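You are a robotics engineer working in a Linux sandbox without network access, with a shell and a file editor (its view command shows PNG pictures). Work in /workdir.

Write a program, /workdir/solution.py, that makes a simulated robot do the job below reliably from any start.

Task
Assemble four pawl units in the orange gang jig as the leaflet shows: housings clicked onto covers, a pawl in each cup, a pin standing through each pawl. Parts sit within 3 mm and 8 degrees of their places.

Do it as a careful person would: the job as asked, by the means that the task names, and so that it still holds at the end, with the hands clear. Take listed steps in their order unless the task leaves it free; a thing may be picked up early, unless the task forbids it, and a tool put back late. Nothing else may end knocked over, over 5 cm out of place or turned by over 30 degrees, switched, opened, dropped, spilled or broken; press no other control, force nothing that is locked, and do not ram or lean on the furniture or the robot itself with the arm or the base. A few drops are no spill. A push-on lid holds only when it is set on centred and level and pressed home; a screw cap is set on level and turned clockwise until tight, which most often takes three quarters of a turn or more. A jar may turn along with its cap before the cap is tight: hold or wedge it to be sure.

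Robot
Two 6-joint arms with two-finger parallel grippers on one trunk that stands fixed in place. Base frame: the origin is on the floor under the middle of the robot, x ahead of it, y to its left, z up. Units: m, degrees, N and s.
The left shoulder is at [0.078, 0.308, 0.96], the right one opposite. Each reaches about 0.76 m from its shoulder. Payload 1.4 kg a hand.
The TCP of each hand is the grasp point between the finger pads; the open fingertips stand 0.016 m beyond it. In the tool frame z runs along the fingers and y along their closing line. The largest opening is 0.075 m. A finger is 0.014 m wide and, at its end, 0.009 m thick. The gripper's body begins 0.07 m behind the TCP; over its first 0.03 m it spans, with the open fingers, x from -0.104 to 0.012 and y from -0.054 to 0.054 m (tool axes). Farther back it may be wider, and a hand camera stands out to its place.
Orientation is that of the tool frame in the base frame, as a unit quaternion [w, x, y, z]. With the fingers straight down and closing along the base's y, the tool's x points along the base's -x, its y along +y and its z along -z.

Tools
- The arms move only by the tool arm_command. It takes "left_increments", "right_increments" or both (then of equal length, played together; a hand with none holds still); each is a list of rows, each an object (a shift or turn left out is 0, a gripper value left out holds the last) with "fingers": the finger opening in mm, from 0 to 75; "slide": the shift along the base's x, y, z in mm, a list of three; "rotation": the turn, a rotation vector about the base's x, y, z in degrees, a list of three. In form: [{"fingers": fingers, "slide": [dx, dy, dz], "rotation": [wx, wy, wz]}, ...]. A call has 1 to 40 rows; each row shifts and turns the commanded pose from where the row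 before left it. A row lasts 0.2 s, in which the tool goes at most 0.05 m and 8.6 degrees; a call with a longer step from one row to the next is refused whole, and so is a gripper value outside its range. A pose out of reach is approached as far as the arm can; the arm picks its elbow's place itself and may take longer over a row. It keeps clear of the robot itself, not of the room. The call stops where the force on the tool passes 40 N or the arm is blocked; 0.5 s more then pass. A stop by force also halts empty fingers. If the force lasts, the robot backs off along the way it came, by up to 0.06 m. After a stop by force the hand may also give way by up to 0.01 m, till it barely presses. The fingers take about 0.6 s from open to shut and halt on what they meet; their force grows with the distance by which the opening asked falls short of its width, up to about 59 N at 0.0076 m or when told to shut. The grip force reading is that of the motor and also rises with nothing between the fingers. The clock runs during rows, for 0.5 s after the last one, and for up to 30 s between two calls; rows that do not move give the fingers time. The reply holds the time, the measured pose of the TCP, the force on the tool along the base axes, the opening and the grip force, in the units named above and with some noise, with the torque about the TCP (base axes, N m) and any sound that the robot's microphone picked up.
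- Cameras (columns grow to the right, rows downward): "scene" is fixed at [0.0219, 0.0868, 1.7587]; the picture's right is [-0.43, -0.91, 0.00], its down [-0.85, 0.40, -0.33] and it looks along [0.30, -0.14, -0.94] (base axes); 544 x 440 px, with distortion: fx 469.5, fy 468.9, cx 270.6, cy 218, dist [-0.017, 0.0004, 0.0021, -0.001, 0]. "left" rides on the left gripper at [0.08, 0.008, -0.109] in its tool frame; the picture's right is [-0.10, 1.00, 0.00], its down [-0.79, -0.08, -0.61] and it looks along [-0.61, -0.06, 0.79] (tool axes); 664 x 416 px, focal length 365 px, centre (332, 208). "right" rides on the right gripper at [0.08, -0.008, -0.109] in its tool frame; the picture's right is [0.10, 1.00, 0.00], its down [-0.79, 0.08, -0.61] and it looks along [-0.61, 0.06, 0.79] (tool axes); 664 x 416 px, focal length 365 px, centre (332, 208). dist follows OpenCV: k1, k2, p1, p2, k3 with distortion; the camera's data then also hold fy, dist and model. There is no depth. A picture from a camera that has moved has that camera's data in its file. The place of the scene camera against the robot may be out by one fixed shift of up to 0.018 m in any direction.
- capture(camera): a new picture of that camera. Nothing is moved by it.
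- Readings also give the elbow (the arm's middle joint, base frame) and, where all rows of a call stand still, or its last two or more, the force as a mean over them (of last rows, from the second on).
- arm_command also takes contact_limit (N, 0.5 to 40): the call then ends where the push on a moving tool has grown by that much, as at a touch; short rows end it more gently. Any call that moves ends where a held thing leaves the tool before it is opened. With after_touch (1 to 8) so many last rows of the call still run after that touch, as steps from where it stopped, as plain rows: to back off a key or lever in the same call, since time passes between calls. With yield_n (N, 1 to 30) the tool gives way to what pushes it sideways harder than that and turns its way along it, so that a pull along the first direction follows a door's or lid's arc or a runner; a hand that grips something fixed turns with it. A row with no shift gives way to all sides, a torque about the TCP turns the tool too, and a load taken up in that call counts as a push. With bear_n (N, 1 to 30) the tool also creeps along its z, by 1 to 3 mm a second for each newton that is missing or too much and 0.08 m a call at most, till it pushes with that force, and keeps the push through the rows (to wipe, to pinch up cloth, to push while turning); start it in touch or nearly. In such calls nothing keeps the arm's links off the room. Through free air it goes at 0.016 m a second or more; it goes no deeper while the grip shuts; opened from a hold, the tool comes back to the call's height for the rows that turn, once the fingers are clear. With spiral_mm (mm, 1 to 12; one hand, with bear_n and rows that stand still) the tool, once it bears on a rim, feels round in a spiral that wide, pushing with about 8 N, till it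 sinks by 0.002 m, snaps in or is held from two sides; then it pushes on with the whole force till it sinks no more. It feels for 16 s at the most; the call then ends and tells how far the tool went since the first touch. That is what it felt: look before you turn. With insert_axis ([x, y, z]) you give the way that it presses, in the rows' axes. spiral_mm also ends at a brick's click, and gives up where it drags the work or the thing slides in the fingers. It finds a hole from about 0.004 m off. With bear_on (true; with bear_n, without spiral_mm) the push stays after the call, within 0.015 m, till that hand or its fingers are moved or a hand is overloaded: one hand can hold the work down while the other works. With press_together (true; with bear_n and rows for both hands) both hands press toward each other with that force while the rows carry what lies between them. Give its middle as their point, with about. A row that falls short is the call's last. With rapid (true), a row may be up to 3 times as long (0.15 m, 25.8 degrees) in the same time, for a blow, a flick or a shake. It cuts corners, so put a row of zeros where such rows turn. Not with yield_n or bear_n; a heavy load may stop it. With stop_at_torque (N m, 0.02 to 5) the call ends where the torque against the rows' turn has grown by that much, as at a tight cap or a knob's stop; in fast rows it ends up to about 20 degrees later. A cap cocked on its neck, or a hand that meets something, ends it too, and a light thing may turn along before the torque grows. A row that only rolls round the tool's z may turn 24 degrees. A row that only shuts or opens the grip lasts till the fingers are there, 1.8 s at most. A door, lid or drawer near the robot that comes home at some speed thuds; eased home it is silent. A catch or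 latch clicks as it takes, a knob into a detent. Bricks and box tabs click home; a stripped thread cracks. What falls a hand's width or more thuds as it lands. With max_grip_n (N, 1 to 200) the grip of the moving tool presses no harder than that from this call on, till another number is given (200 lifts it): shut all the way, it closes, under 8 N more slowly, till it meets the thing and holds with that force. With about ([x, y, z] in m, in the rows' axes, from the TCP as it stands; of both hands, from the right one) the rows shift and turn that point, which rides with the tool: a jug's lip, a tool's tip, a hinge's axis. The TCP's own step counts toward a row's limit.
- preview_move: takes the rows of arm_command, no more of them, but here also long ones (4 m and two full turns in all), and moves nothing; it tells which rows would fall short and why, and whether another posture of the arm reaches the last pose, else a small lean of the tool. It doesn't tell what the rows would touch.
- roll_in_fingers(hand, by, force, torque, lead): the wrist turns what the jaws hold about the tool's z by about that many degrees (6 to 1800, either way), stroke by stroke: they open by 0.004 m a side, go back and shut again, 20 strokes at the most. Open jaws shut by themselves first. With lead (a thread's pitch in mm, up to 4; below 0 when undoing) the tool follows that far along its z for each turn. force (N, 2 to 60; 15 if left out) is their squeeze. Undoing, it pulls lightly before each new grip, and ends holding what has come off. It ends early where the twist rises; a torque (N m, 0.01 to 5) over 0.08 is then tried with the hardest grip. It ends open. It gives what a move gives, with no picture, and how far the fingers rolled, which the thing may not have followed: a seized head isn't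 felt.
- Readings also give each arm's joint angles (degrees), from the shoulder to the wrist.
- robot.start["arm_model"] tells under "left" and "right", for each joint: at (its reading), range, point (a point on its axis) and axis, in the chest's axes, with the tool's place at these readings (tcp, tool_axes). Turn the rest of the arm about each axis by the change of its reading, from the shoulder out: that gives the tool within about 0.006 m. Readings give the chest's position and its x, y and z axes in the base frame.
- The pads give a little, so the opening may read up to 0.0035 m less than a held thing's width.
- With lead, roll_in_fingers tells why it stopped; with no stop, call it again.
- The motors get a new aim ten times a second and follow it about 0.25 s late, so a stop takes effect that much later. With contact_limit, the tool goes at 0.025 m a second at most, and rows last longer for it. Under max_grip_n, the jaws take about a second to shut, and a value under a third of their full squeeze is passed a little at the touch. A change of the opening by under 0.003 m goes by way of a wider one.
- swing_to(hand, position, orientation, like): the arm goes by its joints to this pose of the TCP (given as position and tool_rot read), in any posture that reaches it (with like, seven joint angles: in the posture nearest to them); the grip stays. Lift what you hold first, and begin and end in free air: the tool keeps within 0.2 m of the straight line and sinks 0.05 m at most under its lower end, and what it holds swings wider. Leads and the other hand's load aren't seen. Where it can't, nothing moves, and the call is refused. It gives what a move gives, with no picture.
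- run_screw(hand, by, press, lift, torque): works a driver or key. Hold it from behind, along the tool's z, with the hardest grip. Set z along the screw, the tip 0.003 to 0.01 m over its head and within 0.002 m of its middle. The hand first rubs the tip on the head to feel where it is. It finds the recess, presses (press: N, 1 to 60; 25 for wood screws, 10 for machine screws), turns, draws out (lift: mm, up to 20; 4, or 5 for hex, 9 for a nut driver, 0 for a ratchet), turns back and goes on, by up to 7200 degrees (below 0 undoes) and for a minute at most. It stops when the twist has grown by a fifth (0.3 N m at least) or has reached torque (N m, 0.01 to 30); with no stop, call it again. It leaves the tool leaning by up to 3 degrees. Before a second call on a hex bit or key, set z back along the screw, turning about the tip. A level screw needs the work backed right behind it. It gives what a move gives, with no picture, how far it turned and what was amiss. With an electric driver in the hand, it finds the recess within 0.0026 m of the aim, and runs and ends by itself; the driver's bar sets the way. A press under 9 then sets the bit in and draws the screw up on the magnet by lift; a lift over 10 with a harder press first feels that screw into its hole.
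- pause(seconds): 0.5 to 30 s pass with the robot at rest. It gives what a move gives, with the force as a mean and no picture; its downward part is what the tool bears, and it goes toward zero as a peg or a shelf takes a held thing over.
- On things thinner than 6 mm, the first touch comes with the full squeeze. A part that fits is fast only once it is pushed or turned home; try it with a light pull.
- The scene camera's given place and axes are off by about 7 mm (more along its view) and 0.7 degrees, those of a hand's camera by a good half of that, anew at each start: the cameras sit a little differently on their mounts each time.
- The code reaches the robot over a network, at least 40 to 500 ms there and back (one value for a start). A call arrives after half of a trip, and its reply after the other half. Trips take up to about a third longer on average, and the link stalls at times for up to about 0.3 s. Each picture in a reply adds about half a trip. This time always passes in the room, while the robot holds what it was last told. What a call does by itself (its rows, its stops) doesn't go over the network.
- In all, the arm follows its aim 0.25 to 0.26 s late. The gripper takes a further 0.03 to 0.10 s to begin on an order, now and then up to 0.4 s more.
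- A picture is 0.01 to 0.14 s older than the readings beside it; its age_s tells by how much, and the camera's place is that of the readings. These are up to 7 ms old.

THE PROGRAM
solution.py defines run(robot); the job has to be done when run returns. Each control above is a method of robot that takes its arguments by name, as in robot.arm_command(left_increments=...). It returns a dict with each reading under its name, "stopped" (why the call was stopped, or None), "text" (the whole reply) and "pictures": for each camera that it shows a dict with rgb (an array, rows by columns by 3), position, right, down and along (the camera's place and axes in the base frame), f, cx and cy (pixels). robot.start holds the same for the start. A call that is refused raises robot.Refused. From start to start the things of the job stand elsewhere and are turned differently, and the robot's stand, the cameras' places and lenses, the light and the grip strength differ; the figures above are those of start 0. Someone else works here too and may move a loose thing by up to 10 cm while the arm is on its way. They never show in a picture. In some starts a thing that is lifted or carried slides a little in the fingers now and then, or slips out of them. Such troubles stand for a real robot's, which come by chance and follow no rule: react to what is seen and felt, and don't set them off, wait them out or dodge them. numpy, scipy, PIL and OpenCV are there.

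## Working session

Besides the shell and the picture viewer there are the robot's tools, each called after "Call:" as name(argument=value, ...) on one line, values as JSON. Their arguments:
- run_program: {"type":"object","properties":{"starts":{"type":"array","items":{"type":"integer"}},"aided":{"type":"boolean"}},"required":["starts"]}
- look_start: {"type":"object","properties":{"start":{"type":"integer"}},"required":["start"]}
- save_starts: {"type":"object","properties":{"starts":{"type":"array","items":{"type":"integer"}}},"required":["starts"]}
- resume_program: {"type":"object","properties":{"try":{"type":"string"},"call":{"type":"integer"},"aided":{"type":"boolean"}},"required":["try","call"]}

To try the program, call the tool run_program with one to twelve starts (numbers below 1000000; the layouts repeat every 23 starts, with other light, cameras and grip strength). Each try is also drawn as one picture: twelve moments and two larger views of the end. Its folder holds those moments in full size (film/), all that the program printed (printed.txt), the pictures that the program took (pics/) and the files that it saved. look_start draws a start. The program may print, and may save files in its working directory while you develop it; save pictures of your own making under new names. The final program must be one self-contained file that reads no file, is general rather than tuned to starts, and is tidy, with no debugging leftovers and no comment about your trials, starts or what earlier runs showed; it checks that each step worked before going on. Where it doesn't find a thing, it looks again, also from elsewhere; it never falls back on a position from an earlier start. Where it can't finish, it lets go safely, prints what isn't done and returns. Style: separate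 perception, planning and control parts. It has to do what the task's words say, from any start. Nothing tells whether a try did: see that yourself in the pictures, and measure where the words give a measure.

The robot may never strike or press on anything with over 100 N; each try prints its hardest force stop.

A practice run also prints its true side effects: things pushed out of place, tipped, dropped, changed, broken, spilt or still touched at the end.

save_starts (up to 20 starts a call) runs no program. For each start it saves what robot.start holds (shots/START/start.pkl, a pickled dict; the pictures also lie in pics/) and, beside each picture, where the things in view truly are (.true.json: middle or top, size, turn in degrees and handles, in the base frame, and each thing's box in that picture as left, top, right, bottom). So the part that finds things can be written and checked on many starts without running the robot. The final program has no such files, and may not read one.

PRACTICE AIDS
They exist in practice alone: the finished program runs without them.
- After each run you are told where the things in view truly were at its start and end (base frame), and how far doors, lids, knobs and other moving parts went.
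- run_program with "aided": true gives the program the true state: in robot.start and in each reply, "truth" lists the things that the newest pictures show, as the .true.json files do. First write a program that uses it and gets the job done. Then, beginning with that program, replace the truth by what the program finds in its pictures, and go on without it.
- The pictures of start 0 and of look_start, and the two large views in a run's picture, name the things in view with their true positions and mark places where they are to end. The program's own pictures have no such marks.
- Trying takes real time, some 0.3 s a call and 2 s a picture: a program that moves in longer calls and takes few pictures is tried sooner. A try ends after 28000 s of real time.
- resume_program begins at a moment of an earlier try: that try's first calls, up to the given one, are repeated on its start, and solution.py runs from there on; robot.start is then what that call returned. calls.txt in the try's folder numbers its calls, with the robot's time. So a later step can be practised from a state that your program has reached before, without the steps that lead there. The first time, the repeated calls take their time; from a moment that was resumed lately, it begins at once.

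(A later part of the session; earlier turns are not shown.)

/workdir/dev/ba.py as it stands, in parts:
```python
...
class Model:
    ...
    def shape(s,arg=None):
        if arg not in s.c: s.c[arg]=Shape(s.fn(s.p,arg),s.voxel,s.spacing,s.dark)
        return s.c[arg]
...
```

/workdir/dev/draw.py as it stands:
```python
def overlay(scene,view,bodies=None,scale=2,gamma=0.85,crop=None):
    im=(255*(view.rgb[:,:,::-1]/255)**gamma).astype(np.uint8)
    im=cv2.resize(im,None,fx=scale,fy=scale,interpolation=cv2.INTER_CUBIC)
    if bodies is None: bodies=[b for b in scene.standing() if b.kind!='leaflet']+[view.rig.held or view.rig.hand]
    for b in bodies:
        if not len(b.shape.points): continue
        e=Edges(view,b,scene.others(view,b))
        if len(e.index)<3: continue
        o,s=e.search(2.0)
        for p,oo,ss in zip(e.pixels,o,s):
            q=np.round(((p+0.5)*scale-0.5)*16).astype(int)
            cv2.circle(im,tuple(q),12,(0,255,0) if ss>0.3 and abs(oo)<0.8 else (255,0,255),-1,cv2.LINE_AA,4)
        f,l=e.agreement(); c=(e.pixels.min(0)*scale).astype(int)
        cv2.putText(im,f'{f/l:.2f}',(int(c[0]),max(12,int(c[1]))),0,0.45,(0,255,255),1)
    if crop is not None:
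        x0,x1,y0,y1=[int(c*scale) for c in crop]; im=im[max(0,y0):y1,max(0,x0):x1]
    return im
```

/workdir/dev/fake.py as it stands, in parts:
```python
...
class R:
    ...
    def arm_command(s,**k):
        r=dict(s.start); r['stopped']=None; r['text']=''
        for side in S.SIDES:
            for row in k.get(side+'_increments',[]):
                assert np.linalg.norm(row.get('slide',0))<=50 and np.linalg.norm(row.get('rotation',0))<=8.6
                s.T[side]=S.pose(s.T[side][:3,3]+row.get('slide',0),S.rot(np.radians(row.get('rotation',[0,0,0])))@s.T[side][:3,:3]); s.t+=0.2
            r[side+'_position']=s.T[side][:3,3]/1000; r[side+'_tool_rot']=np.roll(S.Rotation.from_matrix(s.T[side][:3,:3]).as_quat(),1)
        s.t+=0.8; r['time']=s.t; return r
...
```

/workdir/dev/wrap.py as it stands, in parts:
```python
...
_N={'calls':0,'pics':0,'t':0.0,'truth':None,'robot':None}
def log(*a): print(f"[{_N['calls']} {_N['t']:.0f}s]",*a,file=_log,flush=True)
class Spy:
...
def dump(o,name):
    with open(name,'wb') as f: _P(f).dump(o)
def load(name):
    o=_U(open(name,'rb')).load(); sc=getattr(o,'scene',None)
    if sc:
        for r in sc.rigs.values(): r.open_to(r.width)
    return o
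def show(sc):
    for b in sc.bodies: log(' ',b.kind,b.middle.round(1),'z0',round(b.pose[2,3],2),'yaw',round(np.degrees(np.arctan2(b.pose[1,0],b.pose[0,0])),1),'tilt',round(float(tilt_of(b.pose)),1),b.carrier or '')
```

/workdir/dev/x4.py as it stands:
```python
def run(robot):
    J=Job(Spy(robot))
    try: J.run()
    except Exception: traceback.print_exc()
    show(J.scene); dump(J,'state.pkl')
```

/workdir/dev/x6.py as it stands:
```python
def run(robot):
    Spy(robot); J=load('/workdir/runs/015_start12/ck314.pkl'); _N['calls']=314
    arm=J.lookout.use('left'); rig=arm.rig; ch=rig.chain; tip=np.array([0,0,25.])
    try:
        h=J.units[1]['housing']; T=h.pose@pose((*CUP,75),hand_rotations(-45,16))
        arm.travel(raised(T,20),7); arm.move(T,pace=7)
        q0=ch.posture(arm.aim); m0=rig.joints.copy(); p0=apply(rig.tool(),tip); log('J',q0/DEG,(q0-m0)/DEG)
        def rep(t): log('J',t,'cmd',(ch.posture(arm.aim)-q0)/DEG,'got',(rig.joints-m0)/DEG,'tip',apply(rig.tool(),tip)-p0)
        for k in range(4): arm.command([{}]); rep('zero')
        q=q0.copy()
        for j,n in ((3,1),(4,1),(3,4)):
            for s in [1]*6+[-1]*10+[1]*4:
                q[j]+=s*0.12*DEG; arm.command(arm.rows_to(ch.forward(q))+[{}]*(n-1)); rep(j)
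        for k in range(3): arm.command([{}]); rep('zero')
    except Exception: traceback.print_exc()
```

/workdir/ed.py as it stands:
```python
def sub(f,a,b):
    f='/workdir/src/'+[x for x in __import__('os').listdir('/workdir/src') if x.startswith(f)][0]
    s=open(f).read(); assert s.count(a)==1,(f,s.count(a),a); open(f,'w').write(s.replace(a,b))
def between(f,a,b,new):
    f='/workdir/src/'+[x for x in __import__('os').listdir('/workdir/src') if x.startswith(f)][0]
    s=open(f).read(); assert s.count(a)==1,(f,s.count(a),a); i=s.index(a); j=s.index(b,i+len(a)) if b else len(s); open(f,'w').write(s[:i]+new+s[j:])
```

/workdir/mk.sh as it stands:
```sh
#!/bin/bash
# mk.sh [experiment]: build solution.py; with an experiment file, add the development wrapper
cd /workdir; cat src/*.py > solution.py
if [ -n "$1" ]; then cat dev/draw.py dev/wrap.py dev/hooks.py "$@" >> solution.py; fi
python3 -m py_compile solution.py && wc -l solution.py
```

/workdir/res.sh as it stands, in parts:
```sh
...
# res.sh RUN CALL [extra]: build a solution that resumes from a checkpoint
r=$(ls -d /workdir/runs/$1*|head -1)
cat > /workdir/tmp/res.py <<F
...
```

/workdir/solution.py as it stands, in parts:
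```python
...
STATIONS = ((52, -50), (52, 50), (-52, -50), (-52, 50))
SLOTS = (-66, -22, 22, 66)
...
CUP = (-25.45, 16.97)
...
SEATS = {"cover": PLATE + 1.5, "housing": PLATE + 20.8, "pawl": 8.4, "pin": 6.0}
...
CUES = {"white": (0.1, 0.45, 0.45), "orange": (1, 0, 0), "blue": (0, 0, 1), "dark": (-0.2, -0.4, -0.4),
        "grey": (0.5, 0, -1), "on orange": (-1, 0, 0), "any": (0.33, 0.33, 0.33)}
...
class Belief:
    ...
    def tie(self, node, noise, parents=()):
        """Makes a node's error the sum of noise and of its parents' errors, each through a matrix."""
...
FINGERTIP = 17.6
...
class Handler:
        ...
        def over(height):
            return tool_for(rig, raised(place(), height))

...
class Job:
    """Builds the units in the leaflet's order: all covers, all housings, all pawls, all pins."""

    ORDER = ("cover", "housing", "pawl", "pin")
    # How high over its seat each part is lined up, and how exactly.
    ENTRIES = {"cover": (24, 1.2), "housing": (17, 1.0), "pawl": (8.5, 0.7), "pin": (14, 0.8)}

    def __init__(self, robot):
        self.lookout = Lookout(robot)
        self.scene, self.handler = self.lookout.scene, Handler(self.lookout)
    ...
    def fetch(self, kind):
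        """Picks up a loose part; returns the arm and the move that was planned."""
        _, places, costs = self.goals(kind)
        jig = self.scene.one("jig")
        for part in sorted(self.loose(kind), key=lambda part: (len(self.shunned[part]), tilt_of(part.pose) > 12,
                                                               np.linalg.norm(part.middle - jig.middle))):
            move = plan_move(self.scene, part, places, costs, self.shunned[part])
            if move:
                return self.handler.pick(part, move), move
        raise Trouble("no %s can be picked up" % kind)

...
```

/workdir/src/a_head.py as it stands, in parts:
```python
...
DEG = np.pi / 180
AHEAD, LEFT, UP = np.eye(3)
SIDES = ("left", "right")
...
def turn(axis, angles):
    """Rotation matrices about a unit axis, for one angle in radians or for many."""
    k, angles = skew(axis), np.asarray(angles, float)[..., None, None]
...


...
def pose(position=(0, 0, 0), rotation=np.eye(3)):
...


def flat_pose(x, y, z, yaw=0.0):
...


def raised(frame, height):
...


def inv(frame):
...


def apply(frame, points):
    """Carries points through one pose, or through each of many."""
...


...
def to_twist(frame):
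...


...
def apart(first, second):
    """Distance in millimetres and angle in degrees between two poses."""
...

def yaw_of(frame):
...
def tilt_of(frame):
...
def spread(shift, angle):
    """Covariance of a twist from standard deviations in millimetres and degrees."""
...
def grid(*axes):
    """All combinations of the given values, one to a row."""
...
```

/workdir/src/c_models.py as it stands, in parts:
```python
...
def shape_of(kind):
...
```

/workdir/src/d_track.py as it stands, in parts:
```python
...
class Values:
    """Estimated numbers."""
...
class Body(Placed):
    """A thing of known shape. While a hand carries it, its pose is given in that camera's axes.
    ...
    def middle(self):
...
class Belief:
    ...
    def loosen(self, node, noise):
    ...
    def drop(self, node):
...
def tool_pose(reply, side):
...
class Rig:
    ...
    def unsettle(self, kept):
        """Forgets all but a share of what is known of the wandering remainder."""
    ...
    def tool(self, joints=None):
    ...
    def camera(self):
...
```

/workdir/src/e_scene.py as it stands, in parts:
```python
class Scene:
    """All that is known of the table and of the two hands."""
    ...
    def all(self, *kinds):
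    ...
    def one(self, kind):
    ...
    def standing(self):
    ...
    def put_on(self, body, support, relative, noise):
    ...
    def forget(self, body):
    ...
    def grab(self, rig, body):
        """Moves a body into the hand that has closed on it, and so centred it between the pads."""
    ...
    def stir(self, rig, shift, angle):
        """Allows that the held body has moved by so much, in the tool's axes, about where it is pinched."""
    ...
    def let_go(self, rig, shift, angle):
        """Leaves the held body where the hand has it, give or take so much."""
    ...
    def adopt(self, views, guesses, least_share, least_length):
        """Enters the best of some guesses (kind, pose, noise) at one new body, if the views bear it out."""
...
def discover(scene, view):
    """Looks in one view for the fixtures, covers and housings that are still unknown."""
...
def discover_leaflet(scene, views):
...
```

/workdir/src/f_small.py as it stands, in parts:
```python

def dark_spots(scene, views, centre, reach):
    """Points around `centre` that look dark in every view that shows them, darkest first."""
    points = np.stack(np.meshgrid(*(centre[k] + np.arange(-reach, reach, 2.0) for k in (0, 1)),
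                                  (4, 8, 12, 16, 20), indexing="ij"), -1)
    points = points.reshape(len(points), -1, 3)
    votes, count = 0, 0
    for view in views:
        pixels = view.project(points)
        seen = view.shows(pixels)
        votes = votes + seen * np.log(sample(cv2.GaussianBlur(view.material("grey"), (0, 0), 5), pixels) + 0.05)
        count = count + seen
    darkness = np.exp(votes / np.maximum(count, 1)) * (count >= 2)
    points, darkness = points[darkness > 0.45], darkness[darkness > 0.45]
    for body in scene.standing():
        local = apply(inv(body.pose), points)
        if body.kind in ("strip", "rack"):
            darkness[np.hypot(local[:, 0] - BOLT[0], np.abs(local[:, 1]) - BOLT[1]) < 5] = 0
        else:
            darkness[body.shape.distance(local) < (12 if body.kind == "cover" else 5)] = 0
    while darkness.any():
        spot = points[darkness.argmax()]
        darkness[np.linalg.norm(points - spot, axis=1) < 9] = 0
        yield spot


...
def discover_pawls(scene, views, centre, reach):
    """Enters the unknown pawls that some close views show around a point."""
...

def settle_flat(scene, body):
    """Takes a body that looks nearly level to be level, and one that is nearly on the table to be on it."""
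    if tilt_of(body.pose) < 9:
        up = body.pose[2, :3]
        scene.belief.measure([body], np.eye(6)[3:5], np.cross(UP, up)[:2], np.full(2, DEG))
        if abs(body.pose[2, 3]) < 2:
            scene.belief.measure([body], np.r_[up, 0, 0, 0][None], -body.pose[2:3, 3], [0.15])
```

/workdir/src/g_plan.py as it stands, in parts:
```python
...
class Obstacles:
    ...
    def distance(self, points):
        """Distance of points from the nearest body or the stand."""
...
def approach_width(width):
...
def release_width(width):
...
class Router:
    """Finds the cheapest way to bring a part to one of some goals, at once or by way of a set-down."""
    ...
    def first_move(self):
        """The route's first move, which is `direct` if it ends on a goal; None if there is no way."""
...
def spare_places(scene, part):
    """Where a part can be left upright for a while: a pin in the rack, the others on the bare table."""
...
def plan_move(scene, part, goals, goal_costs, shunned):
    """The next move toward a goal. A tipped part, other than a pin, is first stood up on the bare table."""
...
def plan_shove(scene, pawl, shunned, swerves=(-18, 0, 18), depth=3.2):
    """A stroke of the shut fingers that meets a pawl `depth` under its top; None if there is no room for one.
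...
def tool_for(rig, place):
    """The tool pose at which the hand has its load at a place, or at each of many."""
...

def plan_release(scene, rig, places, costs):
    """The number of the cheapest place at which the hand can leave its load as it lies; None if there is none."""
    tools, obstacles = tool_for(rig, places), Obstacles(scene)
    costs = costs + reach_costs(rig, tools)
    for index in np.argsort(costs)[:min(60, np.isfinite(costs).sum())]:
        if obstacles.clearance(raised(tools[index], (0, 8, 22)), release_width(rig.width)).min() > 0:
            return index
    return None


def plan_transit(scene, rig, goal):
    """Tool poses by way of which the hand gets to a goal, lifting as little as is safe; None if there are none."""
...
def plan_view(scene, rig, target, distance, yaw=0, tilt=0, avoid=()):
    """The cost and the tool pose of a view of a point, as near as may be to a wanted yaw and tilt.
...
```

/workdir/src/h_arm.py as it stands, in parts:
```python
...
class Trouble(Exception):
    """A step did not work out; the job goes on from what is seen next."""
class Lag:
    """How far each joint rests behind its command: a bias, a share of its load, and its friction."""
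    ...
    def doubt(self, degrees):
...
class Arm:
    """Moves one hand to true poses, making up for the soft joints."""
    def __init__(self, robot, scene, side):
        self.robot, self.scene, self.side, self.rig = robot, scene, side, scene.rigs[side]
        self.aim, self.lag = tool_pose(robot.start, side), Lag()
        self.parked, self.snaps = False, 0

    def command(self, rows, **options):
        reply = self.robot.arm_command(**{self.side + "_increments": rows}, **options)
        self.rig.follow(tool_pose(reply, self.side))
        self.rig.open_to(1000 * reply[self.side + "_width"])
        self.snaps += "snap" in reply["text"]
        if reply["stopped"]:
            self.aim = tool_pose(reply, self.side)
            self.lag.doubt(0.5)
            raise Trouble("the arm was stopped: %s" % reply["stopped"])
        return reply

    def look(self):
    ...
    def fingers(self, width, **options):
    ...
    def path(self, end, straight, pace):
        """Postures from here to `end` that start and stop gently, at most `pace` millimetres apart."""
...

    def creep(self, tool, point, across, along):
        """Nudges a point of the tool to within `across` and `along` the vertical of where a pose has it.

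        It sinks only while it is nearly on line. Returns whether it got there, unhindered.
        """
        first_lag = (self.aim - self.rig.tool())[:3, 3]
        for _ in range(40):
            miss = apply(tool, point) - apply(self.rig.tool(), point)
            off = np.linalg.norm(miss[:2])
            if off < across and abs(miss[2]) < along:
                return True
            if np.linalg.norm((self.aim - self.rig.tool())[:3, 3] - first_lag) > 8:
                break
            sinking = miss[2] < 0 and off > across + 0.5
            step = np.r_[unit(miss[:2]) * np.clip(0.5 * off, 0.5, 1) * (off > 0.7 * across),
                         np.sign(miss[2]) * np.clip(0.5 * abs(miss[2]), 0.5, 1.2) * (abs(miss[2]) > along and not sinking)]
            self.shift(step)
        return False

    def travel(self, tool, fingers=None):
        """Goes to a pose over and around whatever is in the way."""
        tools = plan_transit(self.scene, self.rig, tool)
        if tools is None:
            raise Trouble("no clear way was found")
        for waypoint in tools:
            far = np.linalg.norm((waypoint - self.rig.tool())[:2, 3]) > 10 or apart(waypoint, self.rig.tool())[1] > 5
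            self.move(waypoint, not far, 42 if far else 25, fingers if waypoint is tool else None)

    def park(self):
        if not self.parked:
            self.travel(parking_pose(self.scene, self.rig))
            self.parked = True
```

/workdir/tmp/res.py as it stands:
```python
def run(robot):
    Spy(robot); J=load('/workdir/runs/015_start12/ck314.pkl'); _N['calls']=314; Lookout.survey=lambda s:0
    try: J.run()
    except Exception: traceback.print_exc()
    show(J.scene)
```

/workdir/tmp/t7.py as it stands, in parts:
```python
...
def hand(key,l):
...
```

```bash
cd /workdir && cat > tmp/e4.py <<'E'
import sys; sys.path.insert(0,'/workdir')
from ed import *
between('f_','def dark_spots(','    points = points.reshape','''def dark_spots(scene, views, centre, reach):
    """Points around `centre` that look dark in every view that shows them, likeliest first."""
    points = np.stack(np.meshgrid(*(centre[k] + np.arange(-reach, reach, 2.0) for k in (0, 1)),
                                  centre[2] + np.arange(-6, 11, 4), indexing="ij"), -1)
''')
sub('f_','''        else:
            darkness[body.shape.distance(local) < (12 if body.kind == "cover" else 5)] = 0
''','''        else:
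            distances = body.shape.distance(local)
            darkness *= (distances > (5 if body.kind == "pawl" else 1)) * np.where(distances < 12, 0.6, 1)
''')
sub('f_','def settle_flat(','''def dropped_poses(kind, frame, seat):
    """Groups of guesses, likelier first, at how a part has come to rest that was let go at `frame` over its seat."""
    relative = inv(seat) @ frame
    x, y, yaw = *relative[:2, 3], yaw_of(relative)
    leans = [turn(UP, way * DEG) @ turn(LEFT, lean * DEG) @ turn(UP, (yaw - way) * DEG)
             for way, lean in grid(range(0, 360, 30), (16, 33))]
    if kind == "pawl":
        corners = shape_of(kind).corners
        groups = [[flat_pose(x / 2, y / 2, 0, yaw + spin) for spin in (0, -14, 14)],
                  [flat_pose(0, 0, 0, yaw + spin) for spin in range(0, 360, 20)]
                  + [pose(-2 * lean[:, 2] * (1, 1, 0) - (corners @ lean[2]).min() * UP, lean) for lean in leans]]
    elif kind == "pin":
        floor = SEATS["pawl"] - SEATS["pin"]
        groups = [[np.eye(4), flat_pose(x, y, floor)], [pose(floor * UP - 6 * lean[:, 2] * (1, 1, 0), lean) for lean in leans]]
    else:
        groups = [[relative, np.eye(4)], [flat_pose(x, y, z, yaw + spin) for z, spin in grid((0, 6, 12, 20), (-12, 0, 12))]]
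    return [seat @ np.array(group) for group in groups]


def settle_flat(''')
sub('h_','''        reply = self.robot.arm_command(**{self.side + "_increments": rows}, **options)
''','''        try:
            reply = self.robot.arm_command(**{self.side + "_increments": rows}, **options)
        except self.robot.Refused as refusal:
            self.aim = self.sent
            raise Trouble("a move was refused: %s" % refusal) from refusal
        self.sent = self.aim
''')
sub('h_','''            self.aim = tool_pose(reply, self.side)
            self.lag.doubt(0.5)''','''            self.aim = self.sent = tool_pose(reply, self.side)
            self.lag.doubt(0.5)''')
sub('h_','''        self.aim, self.lag = tool_pose(robot.start, side), Lag()
        self.parked, self.snaps = False, 0
''','''        self.aim = self.sent = tool_pose(robot.start, side)
        self.lag, self.parked, self.snaps, self.gripped = Lag(), False, 0, 0.0
''')
between('h_','    def creep(','    def travel(','''    def creep(self, tool, point, across, along):
        """Nudges a point of the tool to within `across` and `along` the vertical of where a pose has it.

        It sinks only while it is nearly on line. Returns whether it got there; where something
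        holds it up, it stays in light touch with that.
        """
        target, first_lag = apply(tool, point), (self.aim - self.rig.tool())[:2, 3]
        lowest, stalled = np.inf, 0.0
        for _ in range(45):
            miss = target - apply(self.rig.tool(), point)
            off = np.linalg.norm(miss[:2])
            if off < across and abs(miss[2]) < along:
                return True
            if -miss[2] < lowest - 0.9 or miss[2] > -along:
                lowest, stalled = -miss[2], 0.0
            if stalled > 6.5:
                self.shift(3.5 * UP, 2)
                break
            step = np.r_[unit(miss[:2]) * np.clip(0.5 * off, 0.5, 1) * (off > 0.7 * across),
                         np.sign(miss[2]) * np.clip(0.5 * abs(miss[2]), 0.5, 1.4) * (abs(miss[2]) > along)]
            wound = np.linalg.norm((self.aim - self.rig.tool())[:2, 3] + step[:2] - first_lag) > 4.5
            if step[2] < 0 and (wound or stalled > 2.5):
                step = -1.4 * UP
            elif step[2] < 0 and off > across + 0.5:
                step[2] = 0
            elif wound:
                break
            self.shift(step)
            stalled -= min(step[2], 0)
        return False

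''')
E
python3 tmp/e4.py
cat > src/i_job.py <<'E'


class Lookout:
    """Takes the cameras to where they are needed, and finds things."""

    # The hand's yaw and tilt for a series of pictures from different directions.
    ANGLES = ((0, -10), (50, 10), (-50, 10), (0, 25), (85, -5), (-85, -5), (25, 0))

    def __init__(self, robot):
        self.scene = Scene(robot.start)
        self.arms = {side: Arm(robot, self.scene, side) for side in SIDES}
        self.leads, self.rounds = collections.defaultdict(list), 0

    def use(self, side):
        """An arm, once the other one is out of its way."""
        for other in self.arms.values():
            if other.side != side:
                other.park()
        return self.arms[side]

    def view(self, target, distance, **wishes):
        """A picture of a point, by whichever arm can take it best; None if neither can."""
        plans = {side: plan_view(self.scene, rig, target, distance, **wishes) for side, rig in self.scene.rigs.items()}
        side = min(plans, key=lambda side: plans[side][0] + 3 * self.arms[side].parked
                   - self.scene.rigs[side].outward * target[1] / 100)
        return self.view_from(side, plans[side][1])

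    def view_from(self, side, tool):
        if tool is None:
            return None
        arm = self.use(side)
        if plan_transit(self.scene, arm.rig, tool) is None:
            return None
        arm.travel(tool, fingers=75)
        return arm.look()

    def close_views(self, target, distance, count, first=0):
        """Pictures of a point from several directions."""
        views = []
        for yaw, tilt in np.roll(self.ANGLES, -first, 0)[:count]:
            seen_along = [unit(target - view.pose[:3, 3]) for view in views]
            views += filter(None, [self.view(target, distance, yaw=yaw, tilt=tilt, avoid=seen_along)])
        return views

    def lacks(self, *kinds):
        return any(len(self.scene.all(kind)) < (len(STATIONS) if kind in PARTS else 1) for kind in kinds)

    def sweep(self, places, distance, yaw=0, kinds=None):
        """Looks at places (x, y to the arm's own side) with each arm; given kinds, only while one is lacking."""
        for side, rig in self.scene.rigs.items():
            for x, y in places:
                if kinds is None or self.lacks(*kinds):
                    target = np.array([x, rig.outward * y, 0])
                    view = self.view_from(side, plan_view(self.scene, rig, target, distance, rig.outward * yaw)[1])
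                    if view:
                        discover(self.scene, view)

    def survey(self):
        """Finds the fixtures, covers and housings, and notes where the small parts should be."""
        scene = self.scene
        for arm in self.arms.values():
            discover(scene, arm.look())
        self.sweep(((340, 380), (340, 60), (480, 120), (500, 380), (660, 330), (660, 60)), 340)
        if not scene.one("leaflet"):
            discover_leaflet(scene, scene.views)
        self.search_bench("jig", "strip", "rack", "cover", "housing")
        if self.lacks("jig", "strip", "rack"):
            raise Trouble("the jig, the pawls' strip or the pins' rack was not found")
        self.leads["pawl"] = [apply(scene.one("strip").pose, (-5, y, 10)) for y in (-40, 40)]
        for y in SLOTS:
            scene.put_on(Body("pin", None), scene.one("rack"), flat_pose(0, y, RACK_FLOOR), spread(0.3, (1.5, 1.5, 0)))

    def search_bench(self, *kinds):
        for yaw in (-40, 40):
            self.sweep(grid((300, 450, 600, 740), (0, 220, 440)), 280, yaw + 15 * (self.rounds % 3), kinds)

    def search_around(self, kind, place):
        if kind == "pawl":
            discover_pawls(self.scene, self.close_views(place, 185, 3, self.rounds), place, 110)
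        elif kind != "pin":
            for yaw, tilt in np.roll(self.ANGLES, -self.rounds, 0)[:3]:
                view = self.lacks(kind) and self.view(place * (1, 1, 0), 300, yaw=yaw, tilt=tilt)
                if view:
                    discover(self.scene, view)

    def search(self, kind, widely):
        """Looks for the unknown parts of a kind where they were last seen or should be, or else all over."""
        leads, self.leads[kind] = self.leads[kind], []
        for place in leads:
            if self.lacks(kind):
                self.search_around(kind, place)
        if not (widely and self.lacks(kind)):
            return
        self.rounds += 1
        if kind == "pawl":
            strip, jig = self.scene.one("strip"), self.scene.one("jig")
            places = [*grid(range(290, 720, 140), range(-420, 600, 140), [10]), jig.pose[:3, 3] + 26 * UP]
            places.sort(key=lambda place: np.linalg.norm(place - [strip.middle, *leads][-1]))
            for place in [*leads, *apply(strip.pose, grid([0], SLOTS, [10])), *places]:
                if self.lacks(kind):
                    self.search_around(kind, place)
        elif kind != "pin":
            self.search_bench(kind)

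    def lose(self, part):
        """Forgets a part, and notes where to look for it."""
        self.leads[part.kind].append(part.middle if part.middle[2] < 70 else part.middle * (1, 1, 0) + 10 * UP)
        self.scene.forget(part)

    def check_doubts(self):
        """Has a good look at each loose part that the latest pictures did not show where it was."""
        for part in [part for part in self.scene.standing() if part.loose and part.misses > 1]:
            views = self.close_views(part.middle, 185 if part.small else 260, 2)
            if views and not any(view.scores.get(part, (0, 0))[0] > 0.5 for view in views):
                self.lose(part)
            part.misses = 0
E
cat > src/j_hands.py <<'E'


class Handler:
    """Picks parts up and sets them down, steering by the hand's camera."""

    HOVER = {"cover": 45, "housing": 45, "pawl": 32, "pin": 32}
    GRIP = {"cover": 25, "housing": 30, "pawl": 25, "pin": 45}
    # Where a part is aimed on each try, in millimetres along and across the pads.
    SEARCH = ((0, 0), (0, 0), (0.9, 0), (-0.9, 0), (0, 0.7), (0, -0.7), (1.7, 0), (-1.7, 0), (0, 0))

    def __init__(self, lookout):
        self.lookout, self.scene = lookout, lookout.scene

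    def watch(self, arm, touched=(), force=0.3):
        """Takes a picture, allowing that the load and the bodies that it may have touched have moved."""
        if arm.rig.held:
            if arm.rig.width < arm.gripped - 2.5:
                raise Trouble("the %s has left the fingers" % arm.rig.held.kind)
            self.scene.stir(arm.rig, force * np.array([0.3, 0.1, 0.3]), force * np.array([0.5, 1.5, 0.5]))
        for body in touched:
            self.scene.belief.loosen(body, force ** 2 * spread(0.6, (1.2, 1.2, 4 if body.small else 2)))
        return arm.look()

    def steer(self, arm, wanted, point, across, along, touched=()):
        """Brings a point of the tool to where `wanted`, the tool's pose by the newest picture, has it."""
        for _ in range(4):
            miss = apply(arm.rig.tool(), point) - apply(wanted(), point)
            if np.linalg.norm(miss[:2]) < across and abs(miss[2]) < along:
                return
            free = arm.creep(wanted(), point, 0.8 * across, 0.8 * along)
            self.watch(arm, touched)
            if not free:
                return

    def confirm(self, arm, part):
        """Takes a picture, which must show a part where it is thought to be."""
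        share, length = arm.look().scores.get(part, (0, 0))
        if share < 0.4 and length > 30:
            self.lookout.lose(part)
            raise Trouble("a %s is not where it was" % part.kind)

    def grip(self, part, move):
        arm = self.lookout.use(move.side)

        def grasp(lift=0):
            return raised(part.pose @ move.grasp, lift)

        arm.travel(grasp(self.HOVER[part.kind]), approach_width(move.width))
        self.confirm(arm, part)
        arm.move(grasp(10 if part.small else 18), pace=7)
        self.confirm(arm, part)
        arm.move(grasp(1.5), pace=7)
        arm.look()
        self.steer(arm, grasp, FINGERTIP * UP, *((1.3, 1.0) if part.small else (1.8, 1.6)))
        arm.fingers(0, max_grip_n=self.GRIP[part.kind])
        if abs(arm.rig.width - move.width + 1) > (2.2 if part.small else 3.5):
            self.scene.belief.loosen(part, spread(1.5, 4))
            part.misses = 2
            raise Trouble("the fingers closed to %.1f mm on a %s" % (arm.rig.width, part.kind))
        self.scene.grab(arm.rig, part)
        arm.gripped = arm.rig.width
        arm.rig.unsettle(0.3)
        return arm

    def lift(self, arm, height):
        arm.move(raised(arm.rig.tool(), height), pace=8)

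    def pick(self, part, move):
        arm = self.grip(part, move)
        self.lift(arm, self.HOVER[part.kind])
        self.watch(arm)
        return arm

    def line_up(self, arm, place, across, touched):
        """Brings the load to the pose that `place` gives by the newest picture."""
        rig = arm.rig
        if apart(tool_for(rig, place()), rig.tool())[0] > 30:
            arm.travel(tool_for(rig, raised(place(), 22)))
            self.watch(arm, touched)
        arm.move(tool_for(rig, raised(place(), 1)), pace=7)
        self.watch(arm, touched)
        self.steer(arm, lambda: tool_for(rig, place()), foot_of(rig), across, 2, touched)

    def sink(self, arm, place, across, touched):
        """Lowers the load to a pose, or till it touches, and looks."""
        rig = arm.rig
        if rig.held.small:
            arm.creep(tool_for(rig, place), foot_of(rig), across, 0.7)
        else:
            arm.move(tool_for(rig, raised(place, -1.5)), pace=4, touching=True)
        rig.unsettle(0.5)
        self.watch(arm, touched, 1)

    def aims(self, arm, tries):
        """Small shifts of a pose, one for each try."""
        for offset in self.SEARCH[:tries]:
            yield pose(arm.rig.tool()[:3, :2] @ offset * (1, 1, 0) * (1 if arm.rig.held.small else 1.5))

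    def lower(self, arm, place, entry, across, play, touched=(), tries=6):
        """Lines the load up at the height `entry` over its place, and brings it down to within `play` of that."""
        for shift in self.aims(arm, tries):
            self.line_up(arm, lambda: shift @ raised(place(), entry), across, touched)
            self.sink(arm, shift @ place(), across, touched)
            rest = inv(place()) @ load_pose(arm.rig)
            if rest[2, 3] < play and tilt_of(rest) < 8:
                return True
            self.lift(arm, max(entry - rest[2, 3], 0) + 6)
            self.watch(arm, touched, 1)
        return False

    def thread(self, arm, place, pawl, housing):
        """Leads a pin through a pawl's bore, and with the pawl on into the hole in the cup's floor."""
        rig, mouth, touched = arm.rig, SEATS["pawl"] + PAWL_HEIGHT - SEATS["pin"], (pawl, housing)

        def bore(height):
            return pose(0.75 * (apply(pawl.pose, PAWL_HEIGHT * UP) - place()[:3, 3]) * (1, 1, 0) + height * UP) @ place()

        def height():
            return (inv(place()) @ load_pose(rig))[2, 3]

        for shift in self.aims(arm, len(self.SEARCH)):
            if height() > mouth - 3:
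                self.line_up(arm, lambda: shift @ bore(mouth + 4), 0.8, touched)
                self.sink(arm, shift @ bore(mouth - 5.5), 0.8, touched)
            if height() < mouth - 3:
                self.steer(arm, lambda: tool_for(rig, shift @ raised(place(), mouth - 6)), foot_of(rig), 0.7, 2.2, touched)
                self.sink(arm, shift @ raised(place(), -0.8), 0.7, touched)
                if height() < 2.5:
                    return True
            self.lift(arm, 4.5)
            self.watch(arm, touched, 1)
        return False

    def press(self, arm):
        """Bears down on the load, and harder as long as it hasn't snapped home."""
        rest, snaps = arm.aim, arm.snaps
        for needed, depth in ((True, 13), (True, 13), (False, 12), (False, 10)):
            if needed or arm.snaps == snaps:
                arm.shift(-depth * UP, 6)
        arm.shift((rest - arm.aim)[:3, 3], 4)

    def release(self, arm):
        """Opens the hand, and draws it up and away."""
        rig, part = arm.rig, arm.rig.held
        self.scene.let_go(rig, 1, 3)
        arm.fingers(release_width(rig.width + 1) + 2 * (part.kind == "pin"))
        rig.unsettle(0.3)
        self.lift(arm, self.HOVER[part.kind])

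    def shove(self, pawl, stroke):
        arm, planned = self.lookout.use(stroke.side), pawl.middle

        def at(tool, lift=0):
            return pose(pawl.middle - planned + lift * UP) @ tool

        arm.travel(at(stroke.start, 30), 0)
        self.confirm(arm, pawl)
        arm.move(at(stroke.start, 3), pace=7)
        arm.look()
        self.steer(arm, lambda: at(stroke.start), stroke.edge, 2, 0.9)
        self.lookout.lose(pawl)
        arm.shift((stroke.end - stroke.start)[:3, 3], 8)
        self.lift(arm, 30)
E
cat > src/k_job.py <<'E'


class Job:
    """Builds the units in the leaflet's order: all covers, all housings, all pawls, all pins."""

    # How high over its seat a part is lined up, how exactly, and how near to the seat it must then come down.
    ENTRIES = {"cover": (24, 1.4, 2.5), "housing": (17, 1.2, 4), "pawl": (9.5, 0.7, 1.8)}
    # How far a part may end from its seat: sideways and in height (mm), in tilt and in yaw (degrees).
    TOLERANCES = {"cover": (2.6, 1.8, 4, 6.5), "housing": (2.6, 1.5, 4, 6.5), "pawl": (2.7, 1.6, 7, 5),
                  "pin": (2.7, 2.6, 9, 360)}

    def __init__(self, robot):
        self.lookout = Lookout(robot)
        self.scene, self.handler = self.lookout.scene, Handler(self.lookout)
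        self.units, self.shunned = [{} for _ in STATIONS], []

    def seat(self, kind, station):
        if kind in ("cover", "housing"):
            return self.scene.one("jig").pose @ flat_pose(*STATIONS[station], SEATS[kind])
        return self.units[station]["housing"].pose @ flat_pose(*CUP, SEATS[kind])

    def faults(self, part, station):
        """Which of a part's tolerances it is out of at a station."""
        offset = inv(self.seat(part.kind, station)) @ part.pose
        errors = np.hypot(*offset[:2, 3]), offset[2, 3], tilt_of(offset), yaw_of(offset)
        return np.abs(errors) > self.TOLERANCES[part.kind]

    def open_stations(self, kind):
        return [station for station, unit in enumerate(self.units) if len(unit) == PARTS.index(kind)]

    def loose(self, kind):
        return [part for part in self.scene.all(kind) if part.loose]

    def goals(self, part):
        """The ways to leave a part at a free station: (station, pose from the seat), pose and cost of each."""
        ways = [(np.eye(4), 0)]
        if part.kind == "pawl":
            ways = [(pose(drop * UP), (drop / 2.5) ** 2) for drop in (1, 1.8, 2.6, 3.4)]
        elif part.kind == "pin":
            ways = [(flat_pose(0, 0, 0, yaw), 0) for yaw in range(0, 360, 15)]
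        others = [other for other in self.loose(part.kind) if other is not part]
        rows = [((station, way), self.seat(part.kind, station) @ way, cost)
                for station in self.open_stations(part.kind) for way, cost in ways
                if all(apart(other.pose, self.seat(part.kind, station))[0] > 30 for other in others)]
        return [np.array([row[k] for row in rows], object if k == 0 else float) for k in range(3)]

    def fetch(self, kind):
        """Takes up a loose part and returns the arm and the planned move, or else shoves a pawl."""
        jig = self.scene.one("jig")
        parts = sorted(self.loose(kind), key=lambda part: (part.middle[2] < 30, tilt_of(part.pose) > 12,
                                                           np.linalg.norm(part.middle - jig.middle)))
        for part in parts:
            _, places, costs = self.goals(part)
            if kind == "pawl" and tilt_of(part.pose) > TOPPLED and self.shove(part):
                return None
            move = len(places) and plan_move(self.scene, part, places, costs, self.shunned)
            if move:
                self.shunned.append((move.side, part.pose @ move.grasp))
                return self.handler.pick(part, move), move
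        if kind == "pawl" and any(self.shove(part, swerves=range(0, 360, 30), depth=5.5) for part in parts):
            return None
        raise Trouble("no %s can be picked up" % kind)

    def shove(self, pawl, **how):
        stroke = plan_shove(self.scene, pawl, self.shunned, **how)
        if stroke:
            self.shunned.append((stroke.side, stroke.start))
            self.handler.shove(pawl, stroke)
        return bool(stroke)

    def set_down(self, arm, place=None):
        """Leaves the load at a place on the way, or at any spare place."""
        part = arm.rig.held
        if place is None or plan_release(self.scene, arm.rig, place[None], 0) is None:
            places = spare_places(self.scene, part)
            index = plan_release(self.scene, arm.rig, places, np.linalg.norm(places[:, :3, 3] - arm.rig.tool()[:3, 3], axis=1) / 100)
            if index is None:
                raise Trouble("there is no place to leave the %s" % part.kind)
            place = places[index]
        self.handler.lower(arm, lambda: place, *((13, 0.8, 3) if part.kind == "pin" else (6, 2.5, 4)), tries=3)
        self.handler.release(arm)
        if part.kind == "pawl":
            self.lookout.lose(part)
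        else:
            arm.look()

    def insert(self, arm, station, way):
        """Brings the load into its seat; returns whether it got there."""
        kind, unit, snaps = arm.rig.held.kind, self.units[station], arm.snaps

        def place():
            return self.seat(kind, station) @ way

        if kind == "pin":
            return self.handler.thread(arm, place, unit["pawl"], unit["housing"])
        entry, across, play = self.ENTRIES[kind]
        for _ in range(3):
            if not self.handler.lower(arm, place, entry - way[2, 3], across, play, list(unit.values())[-1:]):
                return False
            if kind == "housing":
                self.handler.press(arm)
            if kind != "housing" or arm.snaps > snaps:
                return True
            self.handler.lift(arm, entry)
            self.handler.watch(arm, unit.values(), 1)
        return False

    def deliver(self, arm, move):
        part = arm.rig.held
        labels, places, costs = self.goals(part)
        index = plan_release(self.scene, arm.rig, places, costs) if move.direct else None
        if index is None:
            return self.set_down(arm, None if move.direct else move.goal)
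        station, way = labels[index]
        if not self.insert(arm, station, way):
            raise Trouble("a %s did not go into its place" % part.kind)
        self.handler.release(arm)
        self.accept(self.examine(part, station, [arm]), station)

    def examine(self, part, station, arms=()):
        """Finds a part anew at a station, in pictures by the given arms as they stand and from close by."""
        kind, frame, unit = part.kind, part.pose, self.units[station]
        self.scene.forget(part)
        unit.pop(kind, None)
        views = [self.handler.watch(arm, [body for body in unit.values() if not body.buried], 1) for arm in arms]
        seat = self.seat(kind, station)
        for group in dropped_poses(kind, frame, seat):
            if part.small or not views:
                views += self.lookout.close_views(seat[:3, 3] + 8 * UP, 165, 2 - (len(views) == 1), len(views) // 2 * 2)
            noise = spread(0.7, (2, 2, 6)) if part.small else spread(1.5, 3)
            found = views and self.scene.adopt(views, [(kind, guess, noise) for guess in group], 0.55, 60)
            if found:
                return found
        self.lookout.leads[kind].append(seat[:3, 3])
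        raise Trouble("the %s is not seen where it was left" % kind)

    def accept(self, part, station):
        """Counts a part as fitted if it sits well; a pawl that is only turned wrongly is first turned right."""
        for _ in range(4):
            if part.kind == "pawl" and list(self.faults(part, station)) == [False, False, False, True]:
                part = self.twist(part, station)
        if self.faults(part, station).any():
            raise Trouble("a %s does not sit well" % part.kind)
        self.units[station][part.kind], part.loose = part, False
        if part.kind == "housing":
            self.units[station]["cover"].buried = True

    def twist(self, pawl, station):
        def goal():
            return pawl_pose @ flat_pose(0, 0, 0, -yaw_of(inv(self.seat("pawl", station)) @ pawl_pose))

        pawl_pose = pawl.pose
        move = Router(self.scene, pawl, raised(pawl.pose, 1), [raised(goal(), 1)], 0, (), self.shunned).first_move()
        if not move:
            raise Trouble("a pawl cannot be turned in its cup")
        self.shunned.append((move.side, pawl.pose @ move.grasp))
        arm = self.handler.grip(pawl, move)
        self.handler.watch(arm, [self.units[station]["housing"]], 1)
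        pawl_pose = load_pose(arm.rig)
        arm.move(tool_for(arm.rig, goal()), touching=True)
        self.handler.release(arm)
        return self.examine(pawl, station, [arm])

    def recover(self):
        """Frees both hands: a part that has slipped out is given up for lost, one that is still held is set down."""
        for arm in self.lookout.arms.values():
            rig, part = arm.rig, arm.rig.held
            if part:
                arm.command([{}] * 4)
            if part and rig.width < arm.gripped - 2.5:
                self.scene.let_go(rig, 1, 3)
                self.lookout.lose(part)
            if not rig.held and rig.tool()[2, 3] < 100:
                arm.fingers(min(75, rig.width + 6))
            if rig.tool()[2, 3] < 100:
                self.handler.lift(arm, 40)
            if rig.held:
                self.handler.watch(arm, force=2)
                self.set_down(arm)

    def advance(self, kind):
        self.lookout.check_doubts()
        for other in PARTS[:max(2, PARTS.index(kind) + 1)]:
            self.lookout.search(other, widely=other == kind and not self.loose(kind))
        fetched = self.fetch(kind)
        if fetched:
            self.deliver(*fetched)

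    def run(self):
        surveyed, troubled = False, False
        for _ in range(70):
            kind = next((kind for kind in PARTS if self.open_stations(kind)), None)
            try:
                if troubled:
                    self.recover()
                elif not surveyed:
                    self.lookout.survey()
                    surveyed = True
                elif kind:
                    self.advance(kind)
                else:
                    break
                troubled = False
            except Trouble as trouble:
                print("Trying anew, as %s." % trouble)
                troubled = True
        for arm in self.lookout.arms.values():
            arm.park()


def run(robot):
    Job(robot).run()
E
python3 - <<'E'
from ed import *
sub('g_','def plan_release(','''def load_pose(rig):
    return rig.camera() @ rig.held.pose


def foot_of(rig):
    """The origin of what the hand holds, in the tool's axes."""
    return (inv(rig.hand.pose) @ rig.held.pose)[:3, 3]


def plan_release(''')
E
cat > dev/hooks.py <<'E'
SAVE=True
def tru(name,near):
    c=[t for t in _N['truth'] or [] if name in t['name']]
    if c:
        t=min(c,key=lambda t:np.linalg.norm(np.array(t['centre'])*1000-(0,0,740)-near)); log('   TRUE',t['name'],np.array(t['centre'])*1000-(0,0,740),t['yaw'],t['tilt'],np.array(t['foot_top_z'])*1000-740)
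def hook(cls,name,after,before=None):
    f=getattr(cls,name)
    def g(*a,**k):
        b=before(*a,**k) if before else None
        r=f(*a,**k)
        if after: after(b,r,*a,**k)
        return r
    setattr(cls,name,g)
def fmt(x): return f"{x[:3,3].round(1)} yaw {yaw_of(x):.1f} tilt {float(tilt_of(x)):.1f}"
hook(Arm,'creep',lambda b,r,s,tool,pt,*a:log('creep',r,'n',_N['calls']-b[0],'from',b[1].round(1),'to',(apply(s.rig.tool(),pt)-apply(tool,pt)).round(1)),lambda s,tool,pt,*a:(_N['calls'],apply(s.rig.tool(),pt)-apply(tool,pt)))
def _inh(arm,mv): return (to_twist(inv(mv.grasp)@inv(arm.rig.held.pose)@arm.rig.hand.pose)*[1,1,1,57.3,57.3,57.3]).round(1)
hook(Handler,'grip',lambda b,arm,s,part,mv:log('GRIPPED w',round(arm.rig.width,1),_inh(arm,mv)),
     lambda s,part,mv:log('GRIP',part.kind,fmt(part.pose),mv.side,mv.direct,'w',round(mv.width),'tip',apply(mv.grasp,FINGERTIP*UP).round(1),'goal',fmt(mv.goal),'lean',round(180-float(tilt_of(part.pose@mv.grasp))),round(180-float(tilt_of(mv.goal@mv.grasp)))))
hook(Handler,'pick',lambda b,arm,s,part,mv:log('PICKED',part.kind,'w',round(arm.rig.width,1),'inhand',_inh(arm,mv)))
hook(Handler,'sink',lambda b,r,s,arm,place,*a:log('DOWN',fmt(inv(place)@load_pose(arm.rig)),'inhand',foot_of(arm.rig).round(1),'w',round(arm.rig.width,1)))
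hook(Handler,'shove',None,lambda s,p,st:log('SHOVE',fmt(p.pose),st.side,st.edge,'lean',round(180-float(tilt_of(st.start))),(st.end-st.start)[:3,3]))
hook(Lookout,'lose',None,lambda s,p:log('LOSE',p.kind,p.middle))
hook(Lookout,'search_around',lambda b,r,s,k,pl:log('SEARCHED',k,pl.round(),[fmt(p.pose) for p in s.scene.all(k) if p not in b]),lambda s,k,pl:s.scene.all(k))
hook(Lookout,'survey',lambda b,r,s:(log('SURVEYED'),show(s.scene)))
def _ex(b,part,s,p0,st,*a):
    v=s.scene.views[-1]; log('EXAMINED',part.kind,st,fmt(inv(s.seat(part.kind,st))@part.pose),np.round(v.scores.get(part,(0,0)),2),s.faults(part,st)*1); tru(part.kind,part.middle)
    os.makedirs('ov',exist_ok=True); cv2.imwrite(f'ov/{_N["calls"]:04d}.jpg',overlay(s.scene,v)[:660],[1,88])
hook(Job,'examine',_ex)
hook(Job,'advance',None,lambda s,k:dump(s,f'ck{_N["calls"]}.pkl'))
hook(Trouble,'__init__',None,lambda s,*a:log('TROUBLE',*a))
E
./mk.sh dev/x4.py; cat res.sh
```

```text
2468 solution.py
#!/bin/bash
# res.sh RUN CALL [extra]: build a solution that resumes from a checkpoint
r=$(ls -d /workdir/runs/$1*|head -1)
cat > /workdir/tmp/res.py <<F
def run(robot):
    Spy(robot); J=load('$r/ck$2.pkl'); _N['calls']=$2; Lookout.survey=lambda s:0
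    try: J.run()
    except Exception: traceback.print_exc()
    show(J.scene)
F
/workdir/mk.sh /workdir/tmp/res.py $3
```

```bash
cd /workdir && cat > dev/x7.py <<'E'
def run(robot):
    Spy(robot); J=load('/workdir/runs/015_start12/ck314.pkl'); _N['calls']=314; sc=J.scene; L=J.lookout
    for r in sc.rigs.values():
        old=r.bloom.values; sc.belief.drop(r.bloom); r.bloom=Values(np.r_[old,np.zeros(len(CUES)-len(old))]); sc.belief.tie(r.bloom,0.3**2*np.eye(len(CUES)))
    for b in sc.bodies: b.loose=False
    for u in J.units: u['cover'].buried=True
    J.shunned=[]; L.leads,L.rounds=collections.defaultdict(list),0
    for a in L.arms.values(): a.sent=a.aim; a.gripped=0
    L.leads["pawl"] = [apply(sc.one("strip").pose, (-5, y, 10)) for y in (-40, 40)]
    for y in SLOTS: sc.put_on(Body("pin", None), sc.one("rack"), flat_pose(0, y, RACK_FLOOR), spread(0.3, (1.5, 1.5, 0)))
    Lookout.survey=lambda s:0
    n=[0]; _rec=Job.recover
    def rec(s):
        n[0]+=1; assert n[0]<5; _rec(s)
    Job.recover=rec
    try: J.run()
    except Exception: traceback.print_exc()
    show(J.scene)
E
./mk.sh dev/x7.py
```

```text
2481 solution.py
```

Call:
resume_program(try="015_start12", call=314, aided=true)

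```text
start 12: the program ran to its end; ended at 523 s after 3 calls; force stops 0; side effects: none; picture: runs/023_start12/film.png
truly, at the start (base frame, m): small cover middle [0.363, -0.201, 0.75], turned -173.0 degrees; hub pawl middle [0.595, 0.254, 0.761], turned -90.0 degrees; small cover middle [0.663, -0.314, 0.75], turned 24.0 degrees; hub pawl middle [0.596, 0.21, 0.761], turned -50.0 degrees; small cover middle [0.462, -0.239, 0.75], turned -11.0 degrees; hub pawl middle [0.597, 0.168, 0.761], turned -10.0 degrees; small cover middle [0.455, -0.392, 0.75], turned -174.0 degrees; hub pawl middle [0.597, 0.125, 0.761], turned 30.0 degrees; small housing middle [0.332, 0.184, 0.757], turned -105.0 degrees; small housing middle [0.457, 0.145, 0.757], turned 163.0 degrees; small housing middle [0.562, 0.389, 0.757], turned -74.0 degrees; small housing middle [0.391, 0.355, 0.757], turned -82.0 degrees
truly, at the end (base frame, m): small cover middle [0.5, -0.081, 0.767], turned -1.0 degrees; hub pawl middle [0.595, 0.254, 0.761], turned -90.0 degrees; small cover middle [0.5, 0.02, 0.767], turned 1.0 degrees; hub pawl middle [0.596, 0.21, 0.761], turned -50.0 degrees; small cover middle [0.396, -0.08, 0.767], turned 0.0 degrees; hub pawl middle [0.597, 0.168, 0.761], turned -10.0 degrees; small cover middle [0.396, 0.02, 0.767], turned 1.0 degrees; hub pawl middle [0.597, 0.125, 0.761], turned 30.0 degrees; small housing middle [0.391, -0.08, 0.794], turned 0.0 degrees; small housing middle [0.391, 0.02, 0.794], turned 0.0 degrees; small housing middle [0.495, -0.08, 0.794], turned 0.0 degrees; small housing middle [0.495, 0.02, 0.795], turned 0.0 degrees; leaflet middle [0.788, -0.006, 0.873], turned -78.0 degrees
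Traceback (most recent call last):
  File "solution.py", line 2479, in run
    try: J.run()
         ~~~~~^^
  File "solution.py", line 2343, in run
    self.advance(kind)
    ~~~~~~~~~~~~^^^^^^
  File "solution.py", line 2443, in g
    r=f(*a,**k)
  File "solution.py", line 2327, in advance
    self.lookout.search(other, widely=other == kind and not self.loose(kind))
    ~~~~~~~~~~~~~~~~~~~^^^^^^^^^^^^^^^^^^^^^^^^^^^^^^^^^^^^^^^^^^^^^^^^^^^^^^
  File "solution.py", line 1955, in search
    self.search_around(kind, place)
    ~~~~~~~~~~~~~~~~~~^^^^^^^^^^^^^
  File "solution.py", line 2443, in g
    r=f(*a,**k)
  File "solution.py", line 1943, in search_around
    discover_pawls(self.scene, self.close_views(place, 185, 3, self.rounds), place, 110)
                               ~~~~~~~~~~~~~~~~^^^^^^^^^^^^^^^^^^^^^^^^^^^^
  File "solution.py", line 1906, in close_views
    views += filter(None, [self.view(target, distance, yaw=yaw, tilt=tilt, avoid=seen_along)])
                           ~~~~~~~~~^^^^^^^^^^^^^^^^^^^^^^^^^^^^^^^^^^^^^^^^^^^^^^^^^^^^^^^^
  File "solution.py", line 1890, in view
    return self.view_from(side, plans[side][1])
           ~~~~~~~~~~~~~~^^^^^^^^^^^^^^^^^^^^^^
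  File "solution.py", line 1899, in view_from
    return arm.look()
           ~~~~~~~~^^
  File "solution.py", line 1767, in look
    return self.scene.observe(self.side, self.robot.capture(camera=self.side)["pictures"][self.side])
           ~~~~~~~~~~~~~~~~~~^^^^^^^^^^^^^^^^^^^^^^^^^^^^^^^^^^^^^^^^^^^^^^^^^^^^^^^^^^^^^^^^^^^^^^^^
  File "solution.py", line 2399, in _observe
    t=time.process_time(); rig=s.rigs[side]; pre=rig.camera(); v=_obs(s,side,pic); _N['pics']+=1; n=_N['calls']
                                                                 ~~~~^^^^^^^^^^^^
  File "solution.py", line 1059, in observe
    self.track(view, [rig.hand])
    ~~~~~~~~~~^^^^^^^^^^^^^^^^^^
  File "solution.py", line 1069, in track
    kept = [body for body in bodies if fit.shares[body] > (0.4 if body.loose else 0.25)]
                                                                  ^^^^^^^^^^
AttributeError: 'Body' object has no attribute 'loose'. Did you mean: 'pose'?
```

```bash
cd /workdir && sed -i 's/    for b in sc.bodies: b.loose=False/    for b in sc.bodies+[r.hand for r in sc.rigs.values()]+[u["cover"] for u in J.units]: b.loose=False/' dev/x7.py && ./mk.sh dev/x7.py
```

```text
2481 solution.py
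```

Call:
resume_program(try="015_start12", call=314, aided=true)

```text
start 12: the program ran to its end; ended at 1768 s after 946 calls; force stops 0; side effects: none; picture: runs/024_start12/film.png
truly, at the start (base frame, m): small cover middle [0.363, -0.201, 0.75], turned -173.0 degrees; hub pawl middle [0.595, 0.254, 0.761], turned -90.0 degrees; small cover middle [0.663, -0.314, 0.75], turned 24.0 degrees; hub pawl middle [0.596, 0.21, 0.761], turned -50.0 degrees; small cover middle [0.462, -0.239, 0.75], turned -11.0 degrees; hub pawl middle [0.597, 0.168, 0.761], turned -10.0 degrees; small cover middle [0.455, -0.392, 0.75], turned -174.0 degrees; hub pawl middle [0.597, 0.125, 0.761], turned 30.0 degrees; small housing middle [0.332, 0.184, 0.757], turned -105.0 degrees; small housing middle [0.457, 0.145, 0.757], turned 163.0 degrees; small housing middle [0.562, 0.389, 0.757], turned -74.0 degrees; small housing middle [0.391, 0.355, 0.757], turned -82.0 degrees
truly, at the end (base frame, m): small cover middle [0.5, -0.08, 0.767], turned 0.0 degrees; hub pawl middle [0.468, -0.063, 0.791], turned 1.0 degrees; small cover middle [0.5, 0.02, 0.767], turned -1.0 degrees; hub pawl middle [0.365, -0.063, 0.791], turned 0.0 degrees; small cover middle [0.396, -0.08, 0.767], turned 0.0 degrees; hub pawl middle [0.469, 0.038, 0.792], turned -2.0 degrees; pivot pin middle [0.469, -0.067, 0.797], turned 153.0 degrees; small cover middle [0.396, 0.02, 0.767], turned -2.0 degrees; hub pawl middle [0.366, 0.04, 0.791], turned 0.0 degrees; small housing middle [0.391, -0.08, 0.794], turned 0.0 degrees; small housing middle [0.391, 0.02, 0.794], turned -3.0 degrees; small housing middle [0.495, -0.08, 0.794], turned 1.0 degrees; small housing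 middle [0.495, 0.02, 0.795], turned -2.0 degrees
Trying anew, as the fingers closed to 0.0 mm on a pawl.
```

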